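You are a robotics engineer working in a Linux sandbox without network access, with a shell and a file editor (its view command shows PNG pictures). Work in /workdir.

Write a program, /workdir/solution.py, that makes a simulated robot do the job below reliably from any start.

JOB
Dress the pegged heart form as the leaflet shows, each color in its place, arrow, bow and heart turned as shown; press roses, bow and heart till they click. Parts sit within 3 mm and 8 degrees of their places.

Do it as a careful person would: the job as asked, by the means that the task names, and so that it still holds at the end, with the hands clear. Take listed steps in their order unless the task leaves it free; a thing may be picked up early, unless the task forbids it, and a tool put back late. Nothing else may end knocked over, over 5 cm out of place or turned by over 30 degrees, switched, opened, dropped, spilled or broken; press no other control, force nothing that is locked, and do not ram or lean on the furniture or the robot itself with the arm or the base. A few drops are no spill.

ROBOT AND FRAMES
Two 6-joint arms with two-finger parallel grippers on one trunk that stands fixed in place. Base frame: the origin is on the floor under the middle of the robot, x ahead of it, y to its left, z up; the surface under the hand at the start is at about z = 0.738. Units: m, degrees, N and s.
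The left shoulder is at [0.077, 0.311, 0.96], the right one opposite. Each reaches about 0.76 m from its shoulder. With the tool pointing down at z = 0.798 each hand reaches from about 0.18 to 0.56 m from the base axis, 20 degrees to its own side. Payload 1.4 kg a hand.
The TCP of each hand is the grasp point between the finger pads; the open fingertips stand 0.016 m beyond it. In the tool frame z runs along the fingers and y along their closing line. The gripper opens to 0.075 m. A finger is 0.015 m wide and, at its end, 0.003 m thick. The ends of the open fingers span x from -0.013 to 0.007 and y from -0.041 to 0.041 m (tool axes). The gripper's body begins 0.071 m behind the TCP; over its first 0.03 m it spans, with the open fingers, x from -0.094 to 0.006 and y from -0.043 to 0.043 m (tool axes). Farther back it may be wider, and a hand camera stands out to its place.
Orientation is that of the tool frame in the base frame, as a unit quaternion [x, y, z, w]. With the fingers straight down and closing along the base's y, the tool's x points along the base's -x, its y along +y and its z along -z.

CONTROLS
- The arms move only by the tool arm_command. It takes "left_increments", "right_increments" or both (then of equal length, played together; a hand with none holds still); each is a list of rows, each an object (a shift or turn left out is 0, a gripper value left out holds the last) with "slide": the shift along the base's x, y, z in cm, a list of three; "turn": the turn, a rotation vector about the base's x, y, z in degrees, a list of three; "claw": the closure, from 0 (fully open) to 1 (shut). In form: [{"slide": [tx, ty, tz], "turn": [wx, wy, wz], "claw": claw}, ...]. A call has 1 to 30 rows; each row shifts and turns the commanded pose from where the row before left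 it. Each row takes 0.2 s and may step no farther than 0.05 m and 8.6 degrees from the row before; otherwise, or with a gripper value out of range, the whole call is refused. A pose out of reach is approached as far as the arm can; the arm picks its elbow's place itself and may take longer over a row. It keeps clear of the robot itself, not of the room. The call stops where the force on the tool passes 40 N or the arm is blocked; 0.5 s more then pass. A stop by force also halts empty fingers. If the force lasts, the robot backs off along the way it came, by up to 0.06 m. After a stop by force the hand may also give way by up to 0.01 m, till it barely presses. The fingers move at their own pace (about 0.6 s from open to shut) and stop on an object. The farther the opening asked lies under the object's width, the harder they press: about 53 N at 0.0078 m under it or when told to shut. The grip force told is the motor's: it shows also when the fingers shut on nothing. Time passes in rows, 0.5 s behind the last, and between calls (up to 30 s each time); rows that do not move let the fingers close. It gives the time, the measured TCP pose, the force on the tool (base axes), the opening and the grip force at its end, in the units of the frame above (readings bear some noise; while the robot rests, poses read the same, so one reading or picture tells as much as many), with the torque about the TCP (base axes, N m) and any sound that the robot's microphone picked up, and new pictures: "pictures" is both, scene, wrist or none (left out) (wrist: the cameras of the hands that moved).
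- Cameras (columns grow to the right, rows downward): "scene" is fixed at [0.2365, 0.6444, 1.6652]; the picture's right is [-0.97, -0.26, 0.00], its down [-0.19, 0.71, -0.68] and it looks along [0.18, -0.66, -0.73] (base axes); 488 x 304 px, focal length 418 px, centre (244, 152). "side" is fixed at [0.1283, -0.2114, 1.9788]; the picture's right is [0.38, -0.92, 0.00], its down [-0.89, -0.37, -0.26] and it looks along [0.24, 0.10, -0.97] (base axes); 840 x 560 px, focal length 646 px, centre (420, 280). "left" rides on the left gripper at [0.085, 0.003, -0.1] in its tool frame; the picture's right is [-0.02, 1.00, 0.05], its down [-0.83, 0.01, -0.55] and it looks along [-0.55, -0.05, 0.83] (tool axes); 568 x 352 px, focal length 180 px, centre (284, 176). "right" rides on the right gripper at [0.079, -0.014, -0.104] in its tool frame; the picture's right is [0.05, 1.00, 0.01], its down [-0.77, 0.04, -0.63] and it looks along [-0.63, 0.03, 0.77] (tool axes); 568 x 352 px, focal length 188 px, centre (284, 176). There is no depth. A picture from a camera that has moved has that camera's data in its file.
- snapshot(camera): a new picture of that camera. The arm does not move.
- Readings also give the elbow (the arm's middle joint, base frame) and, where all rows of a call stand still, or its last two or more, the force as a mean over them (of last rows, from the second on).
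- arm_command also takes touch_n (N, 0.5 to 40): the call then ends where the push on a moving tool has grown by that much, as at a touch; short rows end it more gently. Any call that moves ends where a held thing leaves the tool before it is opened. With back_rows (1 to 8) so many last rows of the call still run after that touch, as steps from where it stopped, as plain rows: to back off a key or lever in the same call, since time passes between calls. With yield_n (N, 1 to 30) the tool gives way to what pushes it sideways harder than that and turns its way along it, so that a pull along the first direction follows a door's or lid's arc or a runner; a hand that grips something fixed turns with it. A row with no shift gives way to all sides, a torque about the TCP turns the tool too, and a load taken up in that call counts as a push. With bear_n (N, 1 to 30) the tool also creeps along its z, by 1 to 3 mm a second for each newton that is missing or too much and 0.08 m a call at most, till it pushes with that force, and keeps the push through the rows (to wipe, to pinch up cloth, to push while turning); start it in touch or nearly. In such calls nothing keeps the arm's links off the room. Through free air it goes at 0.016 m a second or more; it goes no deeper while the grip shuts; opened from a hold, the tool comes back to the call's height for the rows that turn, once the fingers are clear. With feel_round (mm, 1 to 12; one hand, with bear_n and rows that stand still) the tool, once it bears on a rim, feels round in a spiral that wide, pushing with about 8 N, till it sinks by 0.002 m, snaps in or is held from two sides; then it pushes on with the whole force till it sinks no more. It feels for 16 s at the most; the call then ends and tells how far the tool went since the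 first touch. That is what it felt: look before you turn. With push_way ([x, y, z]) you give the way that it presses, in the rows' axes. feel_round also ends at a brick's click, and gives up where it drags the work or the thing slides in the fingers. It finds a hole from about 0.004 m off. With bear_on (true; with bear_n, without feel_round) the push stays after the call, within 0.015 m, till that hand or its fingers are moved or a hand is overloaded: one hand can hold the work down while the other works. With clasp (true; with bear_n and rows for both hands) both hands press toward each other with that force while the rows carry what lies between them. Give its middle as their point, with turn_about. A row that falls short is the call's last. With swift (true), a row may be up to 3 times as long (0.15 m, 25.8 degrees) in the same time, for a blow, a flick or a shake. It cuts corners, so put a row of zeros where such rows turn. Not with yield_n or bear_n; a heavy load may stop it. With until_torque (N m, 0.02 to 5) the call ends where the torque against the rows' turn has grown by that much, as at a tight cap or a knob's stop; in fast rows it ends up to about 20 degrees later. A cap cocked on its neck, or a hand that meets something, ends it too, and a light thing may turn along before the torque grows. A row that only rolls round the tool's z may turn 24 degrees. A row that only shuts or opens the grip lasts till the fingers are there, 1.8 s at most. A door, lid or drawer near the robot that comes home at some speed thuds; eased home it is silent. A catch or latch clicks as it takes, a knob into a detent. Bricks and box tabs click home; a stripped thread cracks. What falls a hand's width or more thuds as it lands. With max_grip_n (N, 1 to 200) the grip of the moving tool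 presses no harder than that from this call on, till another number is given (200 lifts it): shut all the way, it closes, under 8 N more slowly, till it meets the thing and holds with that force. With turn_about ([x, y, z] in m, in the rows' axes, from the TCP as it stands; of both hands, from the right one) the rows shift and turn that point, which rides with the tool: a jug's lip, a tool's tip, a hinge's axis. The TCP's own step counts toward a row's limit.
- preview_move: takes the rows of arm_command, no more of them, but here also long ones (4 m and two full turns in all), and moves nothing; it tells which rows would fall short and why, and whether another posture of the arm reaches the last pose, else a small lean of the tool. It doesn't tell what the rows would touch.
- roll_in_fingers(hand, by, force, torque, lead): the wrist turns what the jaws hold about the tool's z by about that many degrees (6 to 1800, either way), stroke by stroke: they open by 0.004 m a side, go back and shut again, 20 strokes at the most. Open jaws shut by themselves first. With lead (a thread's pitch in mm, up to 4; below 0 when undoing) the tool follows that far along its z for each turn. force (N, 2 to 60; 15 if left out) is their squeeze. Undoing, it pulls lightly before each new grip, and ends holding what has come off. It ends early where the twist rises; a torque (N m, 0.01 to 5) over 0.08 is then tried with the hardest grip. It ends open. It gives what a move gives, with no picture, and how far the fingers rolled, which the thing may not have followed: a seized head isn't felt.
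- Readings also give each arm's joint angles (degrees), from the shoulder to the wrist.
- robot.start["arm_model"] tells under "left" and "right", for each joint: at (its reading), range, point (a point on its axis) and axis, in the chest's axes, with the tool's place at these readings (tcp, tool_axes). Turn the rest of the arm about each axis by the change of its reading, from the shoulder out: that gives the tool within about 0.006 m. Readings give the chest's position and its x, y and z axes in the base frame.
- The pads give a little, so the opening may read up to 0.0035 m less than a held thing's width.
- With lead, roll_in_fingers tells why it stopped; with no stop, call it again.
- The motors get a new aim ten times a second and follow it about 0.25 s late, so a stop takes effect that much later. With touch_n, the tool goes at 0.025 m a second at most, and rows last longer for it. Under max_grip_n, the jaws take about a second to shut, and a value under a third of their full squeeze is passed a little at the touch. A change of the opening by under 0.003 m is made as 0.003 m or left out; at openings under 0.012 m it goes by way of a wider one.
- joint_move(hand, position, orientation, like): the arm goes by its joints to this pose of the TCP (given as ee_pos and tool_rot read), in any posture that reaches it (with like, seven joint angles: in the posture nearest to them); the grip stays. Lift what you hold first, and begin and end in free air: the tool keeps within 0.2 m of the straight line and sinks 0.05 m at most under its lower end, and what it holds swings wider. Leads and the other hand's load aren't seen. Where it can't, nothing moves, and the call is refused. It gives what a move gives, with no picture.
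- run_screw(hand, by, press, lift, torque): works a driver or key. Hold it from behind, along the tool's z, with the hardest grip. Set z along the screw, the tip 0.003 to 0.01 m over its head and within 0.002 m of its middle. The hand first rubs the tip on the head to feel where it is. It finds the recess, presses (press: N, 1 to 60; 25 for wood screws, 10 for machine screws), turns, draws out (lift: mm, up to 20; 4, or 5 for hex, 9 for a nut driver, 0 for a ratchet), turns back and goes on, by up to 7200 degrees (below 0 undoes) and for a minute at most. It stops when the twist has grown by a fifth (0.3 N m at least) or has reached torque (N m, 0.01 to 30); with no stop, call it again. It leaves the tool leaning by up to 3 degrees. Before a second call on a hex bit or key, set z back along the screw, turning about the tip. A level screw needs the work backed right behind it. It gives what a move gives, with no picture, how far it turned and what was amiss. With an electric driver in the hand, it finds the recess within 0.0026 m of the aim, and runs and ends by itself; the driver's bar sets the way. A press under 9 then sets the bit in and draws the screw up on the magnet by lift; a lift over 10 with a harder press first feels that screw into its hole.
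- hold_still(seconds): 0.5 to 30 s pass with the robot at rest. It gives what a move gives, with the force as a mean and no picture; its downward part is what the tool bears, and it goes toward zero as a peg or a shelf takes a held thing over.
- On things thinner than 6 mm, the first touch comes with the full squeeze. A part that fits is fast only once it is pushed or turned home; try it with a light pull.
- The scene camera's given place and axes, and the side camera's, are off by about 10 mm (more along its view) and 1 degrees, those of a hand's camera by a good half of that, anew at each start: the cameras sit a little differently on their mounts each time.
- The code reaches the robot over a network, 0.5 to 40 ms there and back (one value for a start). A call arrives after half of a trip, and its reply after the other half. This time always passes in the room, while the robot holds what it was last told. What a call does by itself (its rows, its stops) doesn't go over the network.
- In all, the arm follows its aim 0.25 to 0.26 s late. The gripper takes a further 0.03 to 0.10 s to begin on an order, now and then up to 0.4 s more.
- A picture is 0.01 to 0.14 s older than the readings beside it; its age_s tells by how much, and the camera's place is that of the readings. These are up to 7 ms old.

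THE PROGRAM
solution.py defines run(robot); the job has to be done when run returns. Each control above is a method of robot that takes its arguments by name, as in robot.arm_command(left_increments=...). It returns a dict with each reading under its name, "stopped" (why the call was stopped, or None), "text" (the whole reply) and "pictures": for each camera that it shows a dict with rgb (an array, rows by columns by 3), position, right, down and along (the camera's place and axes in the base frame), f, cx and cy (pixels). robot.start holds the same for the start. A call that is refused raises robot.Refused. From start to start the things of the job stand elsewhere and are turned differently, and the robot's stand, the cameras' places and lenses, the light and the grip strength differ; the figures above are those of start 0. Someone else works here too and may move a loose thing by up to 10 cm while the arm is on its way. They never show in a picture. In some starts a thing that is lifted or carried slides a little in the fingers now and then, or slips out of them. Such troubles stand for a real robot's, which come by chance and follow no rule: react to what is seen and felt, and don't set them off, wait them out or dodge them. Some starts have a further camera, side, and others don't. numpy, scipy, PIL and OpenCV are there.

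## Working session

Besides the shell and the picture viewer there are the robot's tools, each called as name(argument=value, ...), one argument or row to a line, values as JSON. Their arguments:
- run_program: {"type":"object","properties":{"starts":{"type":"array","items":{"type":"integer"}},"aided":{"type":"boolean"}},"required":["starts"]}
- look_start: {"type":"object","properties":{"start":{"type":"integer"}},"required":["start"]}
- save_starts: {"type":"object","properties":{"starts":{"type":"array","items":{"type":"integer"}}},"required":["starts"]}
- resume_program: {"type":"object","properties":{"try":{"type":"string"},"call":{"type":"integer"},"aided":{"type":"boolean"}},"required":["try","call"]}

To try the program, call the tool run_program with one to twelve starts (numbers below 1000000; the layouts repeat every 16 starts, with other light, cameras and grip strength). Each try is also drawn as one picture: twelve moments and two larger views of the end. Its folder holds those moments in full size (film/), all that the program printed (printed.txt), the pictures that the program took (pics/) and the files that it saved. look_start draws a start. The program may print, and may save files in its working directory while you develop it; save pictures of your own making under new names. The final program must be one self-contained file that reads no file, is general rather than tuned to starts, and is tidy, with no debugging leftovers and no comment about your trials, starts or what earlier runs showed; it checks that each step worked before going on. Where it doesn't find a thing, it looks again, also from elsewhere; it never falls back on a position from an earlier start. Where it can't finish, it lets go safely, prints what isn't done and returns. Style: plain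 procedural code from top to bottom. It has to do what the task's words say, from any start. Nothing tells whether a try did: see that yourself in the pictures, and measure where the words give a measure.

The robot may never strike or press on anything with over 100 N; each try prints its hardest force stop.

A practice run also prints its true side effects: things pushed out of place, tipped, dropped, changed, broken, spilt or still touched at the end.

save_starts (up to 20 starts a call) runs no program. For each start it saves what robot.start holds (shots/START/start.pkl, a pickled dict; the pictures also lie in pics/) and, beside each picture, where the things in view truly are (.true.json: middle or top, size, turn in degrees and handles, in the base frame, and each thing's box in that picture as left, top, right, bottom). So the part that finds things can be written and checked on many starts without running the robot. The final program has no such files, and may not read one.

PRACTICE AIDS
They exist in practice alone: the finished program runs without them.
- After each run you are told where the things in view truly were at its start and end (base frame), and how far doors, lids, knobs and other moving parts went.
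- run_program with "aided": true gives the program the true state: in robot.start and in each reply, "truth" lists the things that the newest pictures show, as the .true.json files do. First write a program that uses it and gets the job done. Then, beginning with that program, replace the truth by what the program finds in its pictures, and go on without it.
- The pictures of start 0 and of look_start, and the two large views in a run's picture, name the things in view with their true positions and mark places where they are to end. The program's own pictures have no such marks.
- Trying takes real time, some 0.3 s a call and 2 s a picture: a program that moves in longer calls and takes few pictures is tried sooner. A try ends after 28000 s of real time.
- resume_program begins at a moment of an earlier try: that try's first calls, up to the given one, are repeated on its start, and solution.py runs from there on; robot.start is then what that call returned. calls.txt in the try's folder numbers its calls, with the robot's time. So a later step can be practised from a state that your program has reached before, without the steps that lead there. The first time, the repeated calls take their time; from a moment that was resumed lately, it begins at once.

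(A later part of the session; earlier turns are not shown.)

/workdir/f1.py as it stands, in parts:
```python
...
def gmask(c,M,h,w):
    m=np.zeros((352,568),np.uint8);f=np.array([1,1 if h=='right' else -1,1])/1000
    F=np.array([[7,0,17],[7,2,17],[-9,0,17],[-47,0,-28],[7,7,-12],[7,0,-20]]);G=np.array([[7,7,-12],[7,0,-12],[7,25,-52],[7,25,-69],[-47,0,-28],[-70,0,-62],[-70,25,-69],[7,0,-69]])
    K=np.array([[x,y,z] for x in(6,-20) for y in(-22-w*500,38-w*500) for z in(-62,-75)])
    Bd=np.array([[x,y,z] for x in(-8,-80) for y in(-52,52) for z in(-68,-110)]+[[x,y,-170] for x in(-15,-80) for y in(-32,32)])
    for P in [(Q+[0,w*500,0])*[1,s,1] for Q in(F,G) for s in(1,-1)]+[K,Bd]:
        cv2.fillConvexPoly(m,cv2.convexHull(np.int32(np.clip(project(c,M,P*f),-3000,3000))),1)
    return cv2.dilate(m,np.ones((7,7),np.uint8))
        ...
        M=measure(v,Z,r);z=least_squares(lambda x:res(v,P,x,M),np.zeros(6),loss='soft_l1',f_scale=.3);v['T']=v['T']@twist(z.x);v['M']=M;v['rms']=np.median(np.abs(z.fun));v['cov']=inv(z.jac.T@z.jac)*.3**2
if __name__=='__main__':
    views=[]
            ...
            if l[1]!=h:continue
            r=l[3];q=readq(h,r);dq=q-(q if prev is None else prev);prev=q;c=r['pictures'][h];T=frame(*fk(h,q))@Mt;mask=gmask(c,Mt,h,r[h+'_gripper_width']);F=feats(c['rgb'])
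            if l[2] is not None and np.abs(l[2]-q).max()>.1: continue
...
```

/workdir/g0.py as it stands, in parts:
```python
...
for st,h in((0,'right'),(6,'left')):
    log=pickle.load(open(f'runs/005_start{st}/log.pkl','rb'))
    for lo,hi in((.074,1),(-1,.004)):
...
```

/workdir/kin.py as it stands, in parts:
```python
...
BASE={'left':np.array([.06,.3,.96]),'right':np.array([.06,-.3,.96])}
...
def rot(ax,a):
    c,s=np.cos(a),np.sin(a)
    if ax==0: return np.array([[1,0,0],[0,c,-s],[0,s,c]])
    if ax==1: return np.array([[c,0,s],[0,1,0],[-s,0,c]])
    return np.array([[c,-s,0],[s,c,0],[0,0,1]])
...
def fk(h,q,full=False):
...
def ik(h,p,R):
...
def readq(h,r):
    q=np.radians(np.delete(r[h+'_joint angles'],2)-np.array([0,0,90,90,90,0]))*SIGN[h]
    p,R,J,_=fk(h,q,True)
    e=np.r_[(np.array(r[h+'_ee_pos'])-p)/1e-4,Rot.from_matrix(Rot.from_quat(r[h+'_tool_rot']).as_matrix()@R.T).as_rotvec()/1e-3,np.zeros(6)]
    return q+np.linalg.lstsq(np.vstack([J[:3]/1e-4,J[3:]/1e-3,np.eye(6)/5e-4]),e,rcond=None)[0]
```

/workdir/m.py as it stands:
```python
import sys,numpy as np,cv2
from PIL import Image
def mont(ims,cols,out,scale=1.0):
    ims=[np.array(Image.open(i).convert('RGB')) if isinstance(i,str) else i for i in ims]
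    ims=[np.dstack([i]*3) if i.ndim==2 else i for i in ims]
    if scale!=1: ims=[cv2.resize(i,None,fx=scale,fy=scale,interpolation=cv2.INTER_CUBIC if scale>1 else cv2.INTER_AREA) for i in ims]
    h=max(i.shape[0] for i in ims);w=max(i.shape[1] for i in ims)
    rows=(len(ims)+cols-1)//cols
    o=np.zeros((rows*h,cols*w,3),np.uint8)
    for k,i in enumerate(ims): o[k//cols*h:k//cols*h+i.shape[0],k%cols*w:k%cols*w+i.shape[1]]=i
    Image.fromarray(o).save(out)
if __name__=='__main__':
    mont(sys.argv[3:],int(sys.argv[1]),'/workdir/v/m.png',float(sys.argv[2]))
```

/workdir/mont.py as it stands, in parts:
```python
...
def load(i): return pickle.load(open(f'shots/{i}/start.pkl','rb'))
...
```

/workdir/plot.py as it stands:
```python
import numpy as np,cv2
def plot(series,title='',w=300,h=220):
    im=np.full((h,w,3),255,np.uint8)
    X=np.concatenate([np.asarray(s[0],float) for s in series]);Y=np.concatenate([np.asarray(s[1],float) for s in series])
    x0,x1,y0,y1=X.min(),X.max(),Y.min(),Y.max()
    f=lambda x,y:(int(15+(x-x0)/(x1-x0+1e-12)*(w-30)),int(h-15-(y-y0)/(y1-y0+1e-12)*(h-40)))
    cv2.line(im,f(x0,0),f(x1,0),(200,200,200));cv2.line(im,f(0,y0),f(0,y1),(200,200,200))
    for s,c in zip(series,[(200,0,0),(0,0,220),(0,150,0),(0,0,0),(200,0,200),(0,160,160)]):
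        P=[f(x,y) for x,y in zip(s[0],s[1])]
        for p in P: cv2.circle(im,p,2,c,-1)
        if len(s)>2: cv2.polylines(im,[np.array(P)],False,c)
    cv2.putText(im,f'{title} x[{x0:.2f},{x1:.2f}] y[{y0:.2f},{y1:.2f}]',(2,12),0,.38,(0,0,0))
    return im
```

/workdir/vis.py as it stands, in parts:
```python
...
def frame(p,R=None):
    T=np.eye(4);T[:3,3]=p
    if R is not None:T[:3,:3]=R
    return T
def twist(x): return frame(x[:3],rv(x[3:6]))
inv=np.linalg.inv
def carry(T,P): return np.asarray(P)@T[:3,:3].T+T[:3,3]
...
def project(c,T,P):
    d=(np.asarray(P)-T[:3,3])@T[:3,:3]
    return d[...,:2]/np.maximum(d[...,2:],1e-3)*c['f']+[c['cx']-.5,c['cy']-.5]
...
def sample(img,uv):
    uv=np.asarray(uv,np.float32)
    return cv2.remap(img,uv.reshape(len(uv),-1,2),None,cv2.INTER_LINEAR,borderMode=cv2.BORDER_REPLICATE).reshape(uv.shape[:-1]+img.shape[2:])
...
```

```bash
cd /workdir; cat > f2.py <<'E'
from vis import *
from kin import *
from m import mont
from plot import plot
np.set_printoptions(precision=2,suppress=True,linewidth=170)
Z,views=pickle.load(open('fviews.pkl','rb'))
ims=[]
for st in(0,3,6,13):
  for h in('right','left'):
    W=[v for v in views if v['st']==st and v['h']==h and v['M'][2].sum()>90];f=W[0]['form'];s=(f['size'][0]/.308+f['size'][1]/.2855)/2
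    F=frame(f['centre'][:2]+[f['foot_top_z'][0]+.02*s],rot(2,np.radians(f['yaw'])))
    D=[];Q=[];dq=[]
    for v in W:
        T=v['T'].copy();T[:3,3]*=s;T=F@T@inv(v['Mt']);q=ik(h,T[:3,3],T[:3,:3])
        if q is not None:D.append(q-v['q']);Q.append(v['q']);dq.append(v['lag'])
    D=np.degrees(D);Q=np.degrees(Q);dq=np.array(dq);print(st,h,D.mean(0),D.std(0))
    if st<13:ims+=[plot([(Q[k,j],D[k,j]) for k in(dq[:,j]>0,dq[:,j]<=0)],f'{st}{h[0]}{j}',300,180) for j in range(6)]
mont(ims,6,'v/m.png')
E
python3 f2.py
```

```text
0 right [ 0.3  -2.75  3.13 -3.09 -0.9   0.67] [0.85 0.65 1.49 1.01 0.21 0.85]
0 left [ 0.28  0.69 -0.47  1.36  1.18 -1.18] [0.3  0.51 0.84 0.67 0.2  0.2 ]
3 right [-0.35  1.2  -1.79  2.54 -0.77  0.35] [0.44 0.57 1.12 0.76 0.22 0.37]
3 left [ 0.86  2.16 -2.97  4.12  0.73 -3.26] [0.43 0.78 1.59 1.04 0.37 0.43]
6 right [ 0.43 -1.24  1.62 -1.29 -0.33  4.83] [0.29 0.51 0.87 0.62 0.37 0.23]
6 left [ 0.26  0.53 -0.75  1.51  0.32 -0.39] [0.25 0.44 0.89 0.72 0.2  0.15]
13 right [-0.23  1.04 -1.    1.62  0.69 -0.51] [0.74 0.33 0.46 0.26 0.56 0.68]
13 left [-0.67 -2.32  4.94 -3.57  1.71  5.07] [0.19 0.75 1.4  0.74 0.16 0.13]
```

View /workdir/v/m.png

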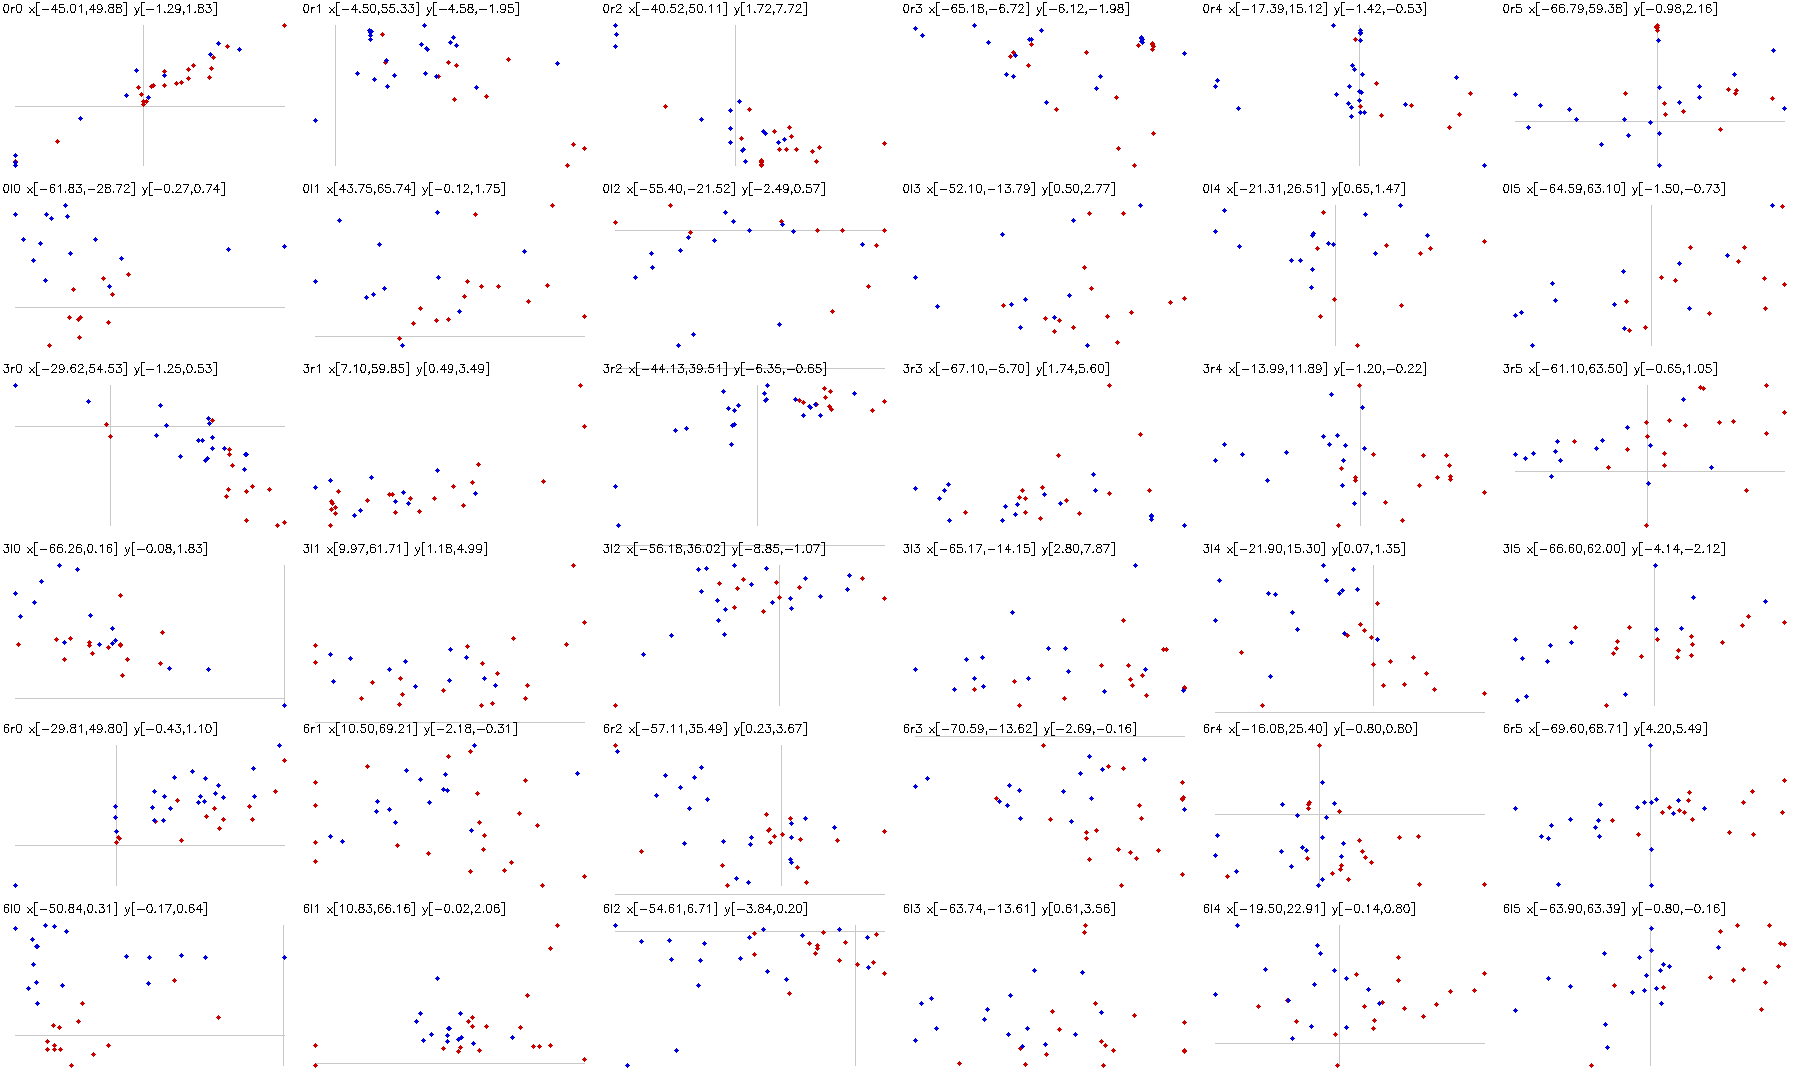

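```bash
cd /workdir; cat > f3.py <<'E'
from vis import *
from kin import *
from scipy.optimize import least_squares
import sys
np.set_printoptions(precision=2,suppress=True,linewidth=200)
Z,views=pickle.load(open('fviews.pkl','rb'))
def grav(h,q):
    p,R,J,P=fk(h,q,True);A=J[3:].T
    M=[(1.3,(P[1]+P[2])/2,1),(1.0,(P[2]+P[3])/2,2),(.45,(P[3]+P[4])/2,3),(1.0,P[4]+R@[0,0,.055],5)]
    return np.array([sum(A[j]@np.cross(c-P[j],[0,0,-9.8*m]) for m,c,k in M if k>=j) for j in range(6)])
G={'off':[.05]*6,'base':[.02]*3,'brot':[.01]*3,'grav':[.003]*4,'lag':[.005]*6,'cam':[.003]*3+[.01]*3,'gain':[.01]*6,'scale':[.01],'link':[.002]*4,'lin':[.3]*6}
def run(use,show):
  tot=[]
  for st in(0,3,6,13):
   for h in('right','left'):
    W=[v for v in views if v['st']==st and v['h']==h and v['M'][2].sum()>70];f=W[0]['form'];s=(f['size'][0]/.308+f['size'][1]/.285)/2
    F=frame(f['centre'][:2]+[f['foot_top_z'][0]+.02*s],rot(2,np.radians(f['yaw'])))
    for v in W: v['g']=grav(h,v['q']);v['W']=np.linalg.cholesky(inv(v['cov']*3+np.diag([.0005**2]*3+[.001**2]*3))).T
    sd=np.concatenate([G[k] for k in use])
    def un(x):
        d={k:np.zeros(len(G[k])) for k in G};i=0
        for k in use:d[k]=(x*sd)[i:i+len(G[k])];i+=len(G[k])
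        return d
    def err(x):
        d=un(x);E=[]
        for v in W:
            q=v['q']+d['off']+np.r_[0,d['grav'],0]*v['g']+d['lag']*np.tanh(v['lag']/.003)+d['gain']*v['q']+d['lin']*v['lag']
            p,R,J,P=fk(h,q,True);u=np.diff(P[:5],axis=0);p=p+d['link']@(u/np.linalg.norm(u,axis=1)[:,None])
            T=twist(np.r_[d['base']+BASE[h],d['brot']])@frame(p-BASE[h],R)@twist(d['cam'])@v['Mt'];Tm=v['T'].copy();Tm[:3,3]*=s*(1+d['scale']);D=inv(F@Tm)@T;E.append(np.r_[D[:3,3],cv2.Rodrigues(D[:3,:3])[0].ravel()])
        return np.array(E)
    z=least_squares(lambda x:np.r_[np.concatenate([v['W']@e for v,e in zip(W,err(x))]),x],np.zeros(len(sd)),method='lm')
    E=err(z.x)[[v['tag']=='form' for v in W]];tot.append(np.r_[z.cost*2/len(W)/6,E.std(0)*np.r_[[1000]*3,[57.3]*3]])
    if show:print(st,h,*[f"{k}{v*(1000 if k in('base','link') else 100 if k in('gain','scale','lin') else np.r_[[1000]*3,[57.3]*3] if k=='cam' else 57.3)}" for k,v in un(z.x).items() if k in use])
  print(use,np.mean(tot,0))
b=['off','base']
run(b,0);run(b+['grav'],0);run(b+['grav','lag'],0)
for k in('brot','cam','gain','scale','link','lin'):run(b+['grav','lag',k],0)
run(b+['grav','lag','cam','scale'],1)
E
time python3 f3.py
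```

```text
['off', 'base'] [6.69 1.24 0.99 1.1  0.36 0.22 0.17]
['off', 'base', 'grav'] [5.51 1.18 1.01 0.96 0.33 0.21 0.17]
['off', 'base', 'grav', 'lag'] [3.26 1.   0.87 0.72 0.3  0.15 0.13]
['off', 'base', 'grav', 'lag', 'brot'] [1.86 0.97 0.65 0.6  0.2  0.1  0.1 ]
['off', 'base', 'grav', 'lag', 'cam'] [1.5  0.54 0.57 0.53 0.15 0.13 0.1 ]
['off', 'base', 'grav', 'lag', 'gain'] [2.89 0.99 0.87 0.64 0.29 0.15 0.14]
['off', 'base', 'grav', 'lag', 'scale'] [2.98 0.84 0.95 0.68 0.32 0.15 0.13]
['off', 'base', 'grav', 'lag', 'link'] [3.11 1.07 0.87 0.68 0.31 0.15 0.13]
['off', 'base', 'grav', 'lag', 'lin'] [3.01 0.99 0.85 0.7  0.29 0.15 0.13]
0 right off[ 0.69 -0.81 -0.24 -2.32 -1.54  0.29] base[-10.79  -0.39  -2.49] grav[0.06 0.01 0.26 0.21] lag[-0.14 -0.03 -0.02 -0.04 -0.09 -0.06] cam[ 1.39 -0.21 -3.64 -0.66  0.08  0.  ] scale[0.11]
0 left off[ 0.22 -0.42 -1.58  1.64  1.43 -1.05] base[ 2.05 -1.66 -3.81] grav[0.06 0.26 0.01 0.32] lag[-0.22 -0.09 -0.06 -0.13 -0.14 -0.05] cam[ 1.04 -0.42 -3.05  0.53 -0.19  0.06] scale[0.17]
3 right off[ 0.01 -0.39 -0.17  2.05 -1.17 -0.  ] base[ 7.65  2.45 -3.72] grav[0.05 0.03 0.45 0.17] lag[-0.15 -0.1  -0.01 -0.05 -0.14 -0.07] cam[ 2.05 -0.1  -4.06 -0.49 -0.1   0.02] scale[0.09]
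3 left off[-0.61 -0.06 -0.03  2.77  1.23 -1.69] base[12.73  1.83 -1.42] grav[ 0.06 -0.04  0.67  0.12] lag[-0.18 -0.1   0.01 -0.03 -0.16 -0.12] cam[ 1.93 -0.18 -2.58  0.5  -0.    0.07] scale[0.33]
6 right off[ 0.23 -1.15 -0.03 -1.16 -0.63  4.84] base[-1.09  2.23  0.08] grav[0.06 0.18 0.25 0.17] lag[-0.17 -0.1  -0.04 -0.06 -0.08 -0.06] cam[ 1.86 -0.22 -2.14 -0.49 -0.08 -0.19] scale[-0.08]
6 left off[-0.01 -0.2  -1.63  1.16  0.73 -0.13] base[ 3.89 -1.17 -1.38] grav[0.04 0.31 0.28 0.17] lag[-0.19 -0.12 -0.04 -0.04 -0.11 -0.05] cam[ 1.56  0.09 -2.73  0.46 -0.07  0.01] scale[-0.19]
13 right off[-0.33 -0.77  1.27  0.7   0.3  -0.49] base[ 9.45 -2.19 -6.49] grav[ 0.05 -0.   -0.03  0.09] lag[-0.12 -0.04  0.01  0.08  0.19 -0.08] cam[ 1.07  1.47 -9.77 -0.38  0.25 -0.02] scale[-0.32]
13 left off[-0.31  0.37  0.56 -1.69  1.77  4.53] base[-8.58  5.06  2.46] grav[ 0.01 -0.1  -0.07  0.03] lag[-0.2  -0.07 -0.   -0.   -0.15 -0.13] cam[ 2.63  0.7  -0.66  0.38  0.21 -0.2 ] scale[0.51]
['off', 'base', 'grav', 'lag', 'cam', 'scale'] [1.48 0.54 0.58 0.51 0.15 0.13 0.1 ]
real	0m56.484s
user	0m56.404s
sys	0m0.132s
```

```bash
cd /workdir; cat > f4.py <<'E'
# calibrated world camera poses for every logged picture
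from vis import *
from kin import *
from scipy.optimize import least_squares
src=open('f3.py').read();exec(src[src.index('Z,views'):src.index("G={")])
from f1 import gmask
LAG=np.radians([-.17,-.09,-.03,-.05,-.12,-.07]);G0=np.radians([.06,.15,.3,.17])
sd=np.r_[[.05]*6,[.02]*3,[.0005,.002,.003,.002],[.001]*3,[.002]*3]
out=[]
for st in(0,3,6,13):
   log=pickle.load(open(f"runs/005_start{st}/log.pkl",'rb'))
   for h in('right','left'):
    W=[v for v in views if v['st']==st and v['h']==h and v['M'][2].sum()>70];f=W[0]['form'];s=(f['size'][0]/.308+f['size'][1]/.285)/2
    F=frame(f['centre'][:2]+[f['foot_top_z'][0]+.02*s],rot(2,np.radians(f['yaw'])))
    Mt=twist([.0016,0,-.003,-.009 if h=='right' else .009,0,0])@W[0]['Mt']
    for v in W: v['g']=grav(h,v['q']);v['W']=np.linalg.cholesky(inv(v['cov']*3+np.diag([.0005**2]*3+[.001**2]*3))).T
    def pose(x,q,g,lag):
        x=x*sd;p,R=fk(h,q+x[:6]+np.r_[0,G0+x[9:13],0]*g+LAG*np.tanh(lag/.003));return frame(p+x[6:9],R)@twist(x[13:])@Mt
    def e(x,v):
        Tm=v['T'].copy();Tm[:3,3]*=s;D=inv(F@Tm)@pose(x,v['q'],v['g'],v['lag']);return v['W']@np.r_[D[:3,3],cv2.Rodrigues(D[:3,:3])[0].ravel()]
    x=least_squares(lambda x:np.concatenate([e(x,v) for v in W]+[x]),np.zeros(len(sd)),method='lm').x
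    for k,l in enumerate(log):
        if l[1]!=h:continue
        r=l[3];q=readq(h,r);lag=0*q if l[2] is None else l[2]-q
        if abs(lag).max()>.1:continue
        c=r['pictures'][h];out.append(dict(st=st,h=h,k=k,tag=l[0],c=c,T=pose(x,q,grav(h,q),lag),s=s,F=F,truth=r['truth'],mask=gmask(c,W[0]['Mt'],h,r[h+'_gripper_width'])))
pickle.dump(out,open('wviews.pkl','wb'))
E
python3 f4.py; cat > c1.py <<'E'
from vis import *
from m import mont
W=pickle.load(open('wviews.pkl','rb'))
def crop(v,p,half=.036,n=220):
    T=v['T'];d=np.array(p)-T[:3,3];D=np.linalg.norm(d);d/=D;x=np.cross(d,[0,0,1]);x/=np.linalg.norm(x);y=np.cross(d,x)
    u=np.linspace(-half,half,n);P=np.array(p)+u[None,:,None]*x+u[:,None,None]*y;m=project(v['c'],T,P).astype(np.float32)
    ok=(m>0).all() and (m<[567,351]).all() and sample(v['mask'],m[30:-30,30:-30]).mean()<.02
    return ok,np.linalg.norm(m[0,0]-m[-1,-1]),np.degrees(np.arccos(-d[2])),cv2.remap(v['c']['rgb'],m,None,cv2.INTER_CUBIC)
if __name__=='__main__':
  ims=[]
  def pick(f,n,half=.036):
    L=[crop(v,t['centre'],half) for v in W for t in v['truth'] if f(t,v) and np.linalg.norm(t['centre']-v['T'][:3,3])<.27]
    L=sorted([l for l in L if l[0]],key=lambda l:l[2])
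    for i in np.linspace(0,len(L)-1,n).astype(int): ims.append(cv2.putText(L[i][3].copy(),str(int(L[i][2])),(3,14),0,.5,(255,255,0)))
  pick(lambda t,v:'rose' in t['name'] and t['tilt']<5,16)
  pick(lambda t,v:'rose' in t['name'] and t['tilt']>170,6)
  pick(lambda t,v:'rose' in t['name'] and v['st']==13 and t['centre'][2]>.765,2)
  pick(lambda t,v:'bow' in t['name'],8,.05)
  pick(lambda t,v:'on heart' in t['name'],5)
  pick(lambda t,v:'arrow' in t['name'],3)
  print({(t['tilt'],t['centre'][2]) for v in W for t in v['truth'] if 'rose' in t['name'] and v['st']==13})
  mont(ims,8,'v/m.png')
E
python3 c1.py
```

```text
{(180, 0.755), (148, 0.767), (0, 0.763)}
```

View /workdir/v/m.png

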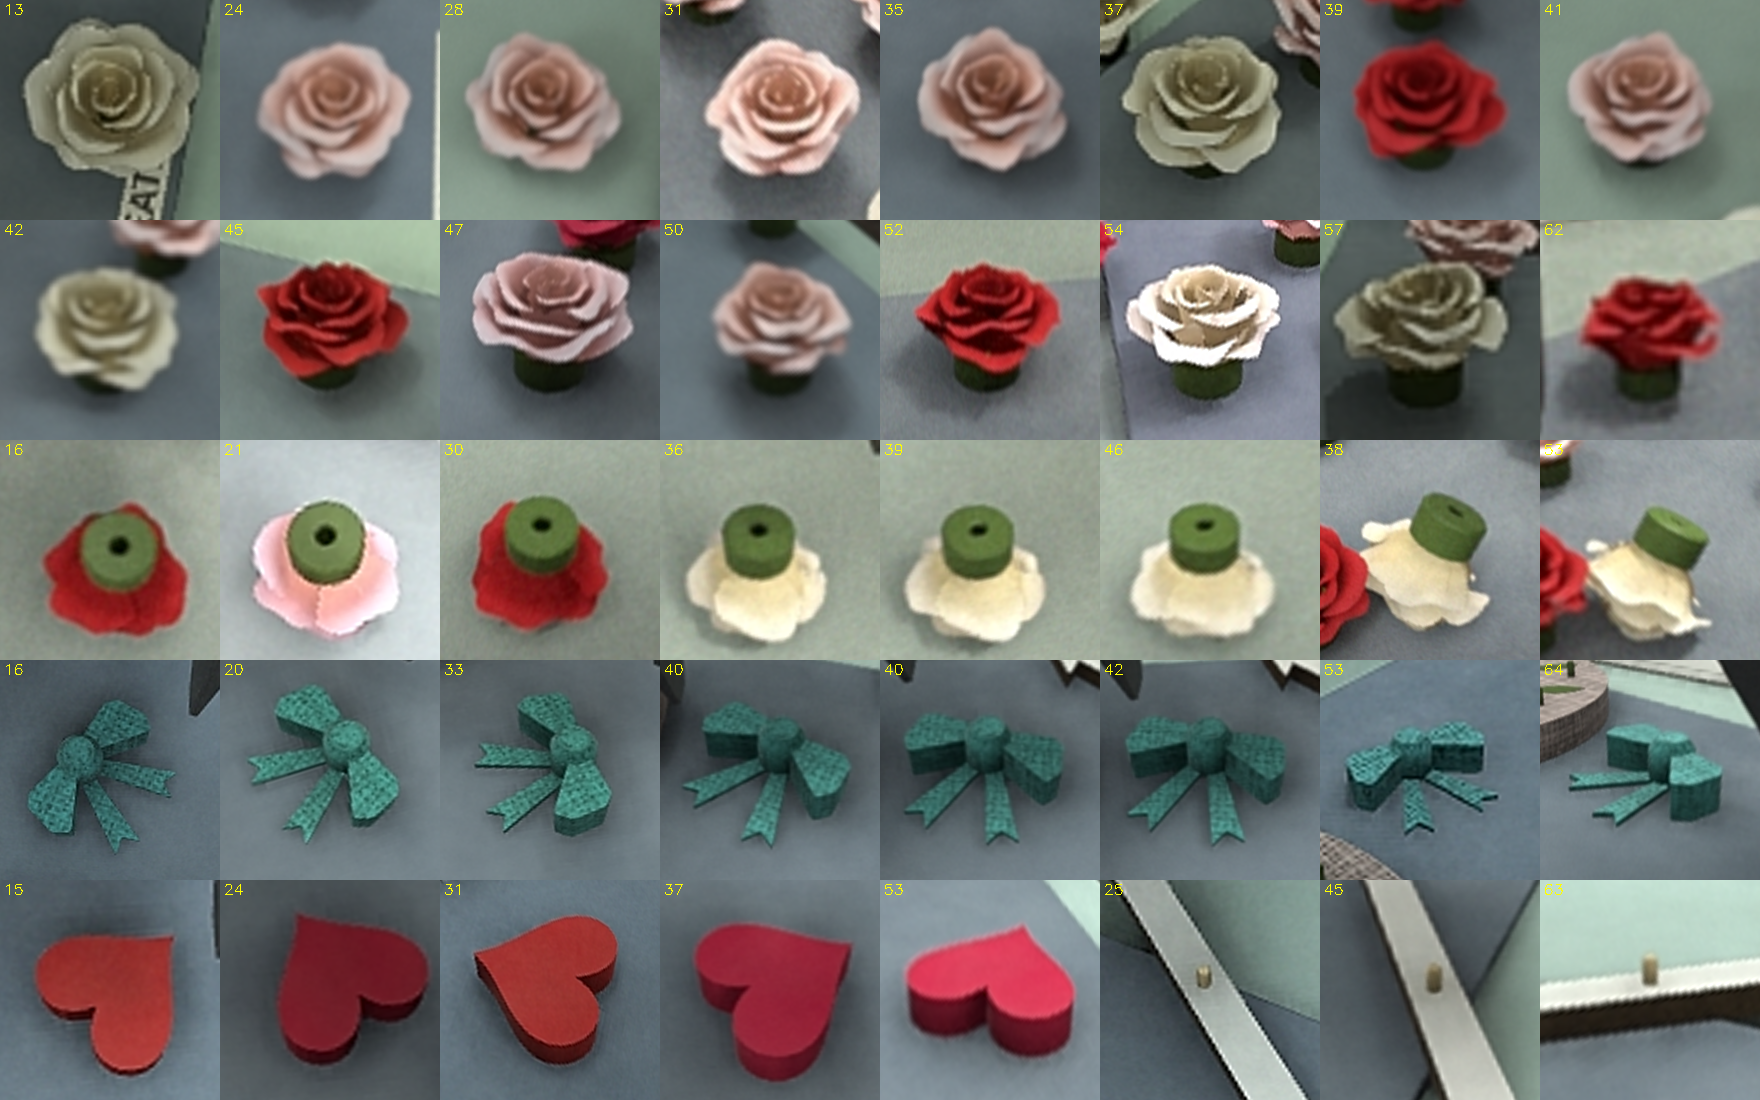

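```bash
cd /workdir; cat > c2.py <<'E'
from vis import *
from kin import *
from m import mont
np.set_printoptions(precision=3,suppress=True,linewidth=200)
for st in(3,13):
    log=pickle.load(open(f"runs/005_start{st}/log.pkl",'rb'));tg={3:[.333,.219],13:[.37,-.011]}[st]
    for k,l in enumerate(log):
        if any(np.linalg.norm(np.array(t['centre'][:2])-tg)<.02 for t in l[3]['truth']):
            for j in(k-2,k-1,k):print(st,j,log[j][0],log[j][1],log[j][3]['t'],log[j][3][log[j][1]+'_ee_pos'],log[j][3]['pictures'][log[j][1]]['position'],[x for x in log[j][3]['text'].split('\n') if 'sound' in x])
            break
W=pickle.load(open('wviews.pkl','rb'))
def ortho(name,z,ext,res,ctr=(0,0),maxd=.22,maxang=50):
    u=np.arange(-ext[0],ext[0]+1e-9,res)+ctr[0];v_=np.arange(ext[1],-ext[1]-1e-9,-res)+ctr[1];U,V=np.meshgrid(u,v_);A=0;N=1e-6
    for v in W:
        for t in v['truth']:
            if not t['name'].endswith(name) or t['tilt']>1:continue
            T=frame(np.array(t['centre'])-[0,0,t['size'][2]/2],rot(2,np.radians(t['yaw'])))
            P=carry(T,np.stack([U,V,0*U+z],-1)*v['s']/1000);d=P-v['T'][:3,3];D=np.linalg.norm(d,axis=2)
            if D.min()>maxd:continue
            m=project(v['c'],v['T'],P).astype(np.float32);w=cv2.remap(1-v['mask'],m,None,cv2.INTER_NEAREST)*(D<maxd)*(-d[...,2]/D>np.cos(np.radians(maxang)))*1.
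            A=A+cv2.remap(v['c']['rgb'],m,None,cv2.INTER_CUBIC)*w[...,None];N=N+w
    im=np.clip(A/N[...,None]*1.3,0,255).astype(np.uint8)
    for x in np.arange(-200,201,10):
        for y in np.arange(-200,201,10):
            cv2.circle(im,(int(round((x-u[0])/res)),int(round((v_[0]-y)/res))),2 if x%50==0 and y%50==0 else 1,(255,255,0) if x%50 or y%50 else (0,0,255),-1)
    return im
a=ortho('arrow',12,(180,25),.2)
b=np.hstack([ortho('bow',2.5,(36,36),.16),ortho('bow',16,(36,36),.16),ortho('bow',21,(36,36),.16),ortho('on heart',15,(36,36),.16)])
mont([np.vstack([a,b[:,:a.shape[1]]])],1,'v/m.png')
E
python3 c2.py
```

```text
3 37 form left 89.2 [0.2821, -0.1559, 0.8657] [ 0.243 -0.047  0.923] []
3 38 form left 91.8 [0.2885, -0.0796, 0.843] [ 0.215 -0.055  0.946] []
3 39 rose left 95.5 [0.2821, 0.1072, 0.8259] [0.316 0.206 0.902] []
13 39 rose left 74.3 [0.385, 0.0178, 0.8529] [0.364 0.08  0.965] []
13 40 rose left 76.6 [0.4386, -0.1283, 0.8316] [ 0.362 -0.04   0.889] []
13 41 rose left 79.2 [0.3692, 0.1167, 0.8206] [0.383 0.174 0.936] []
```

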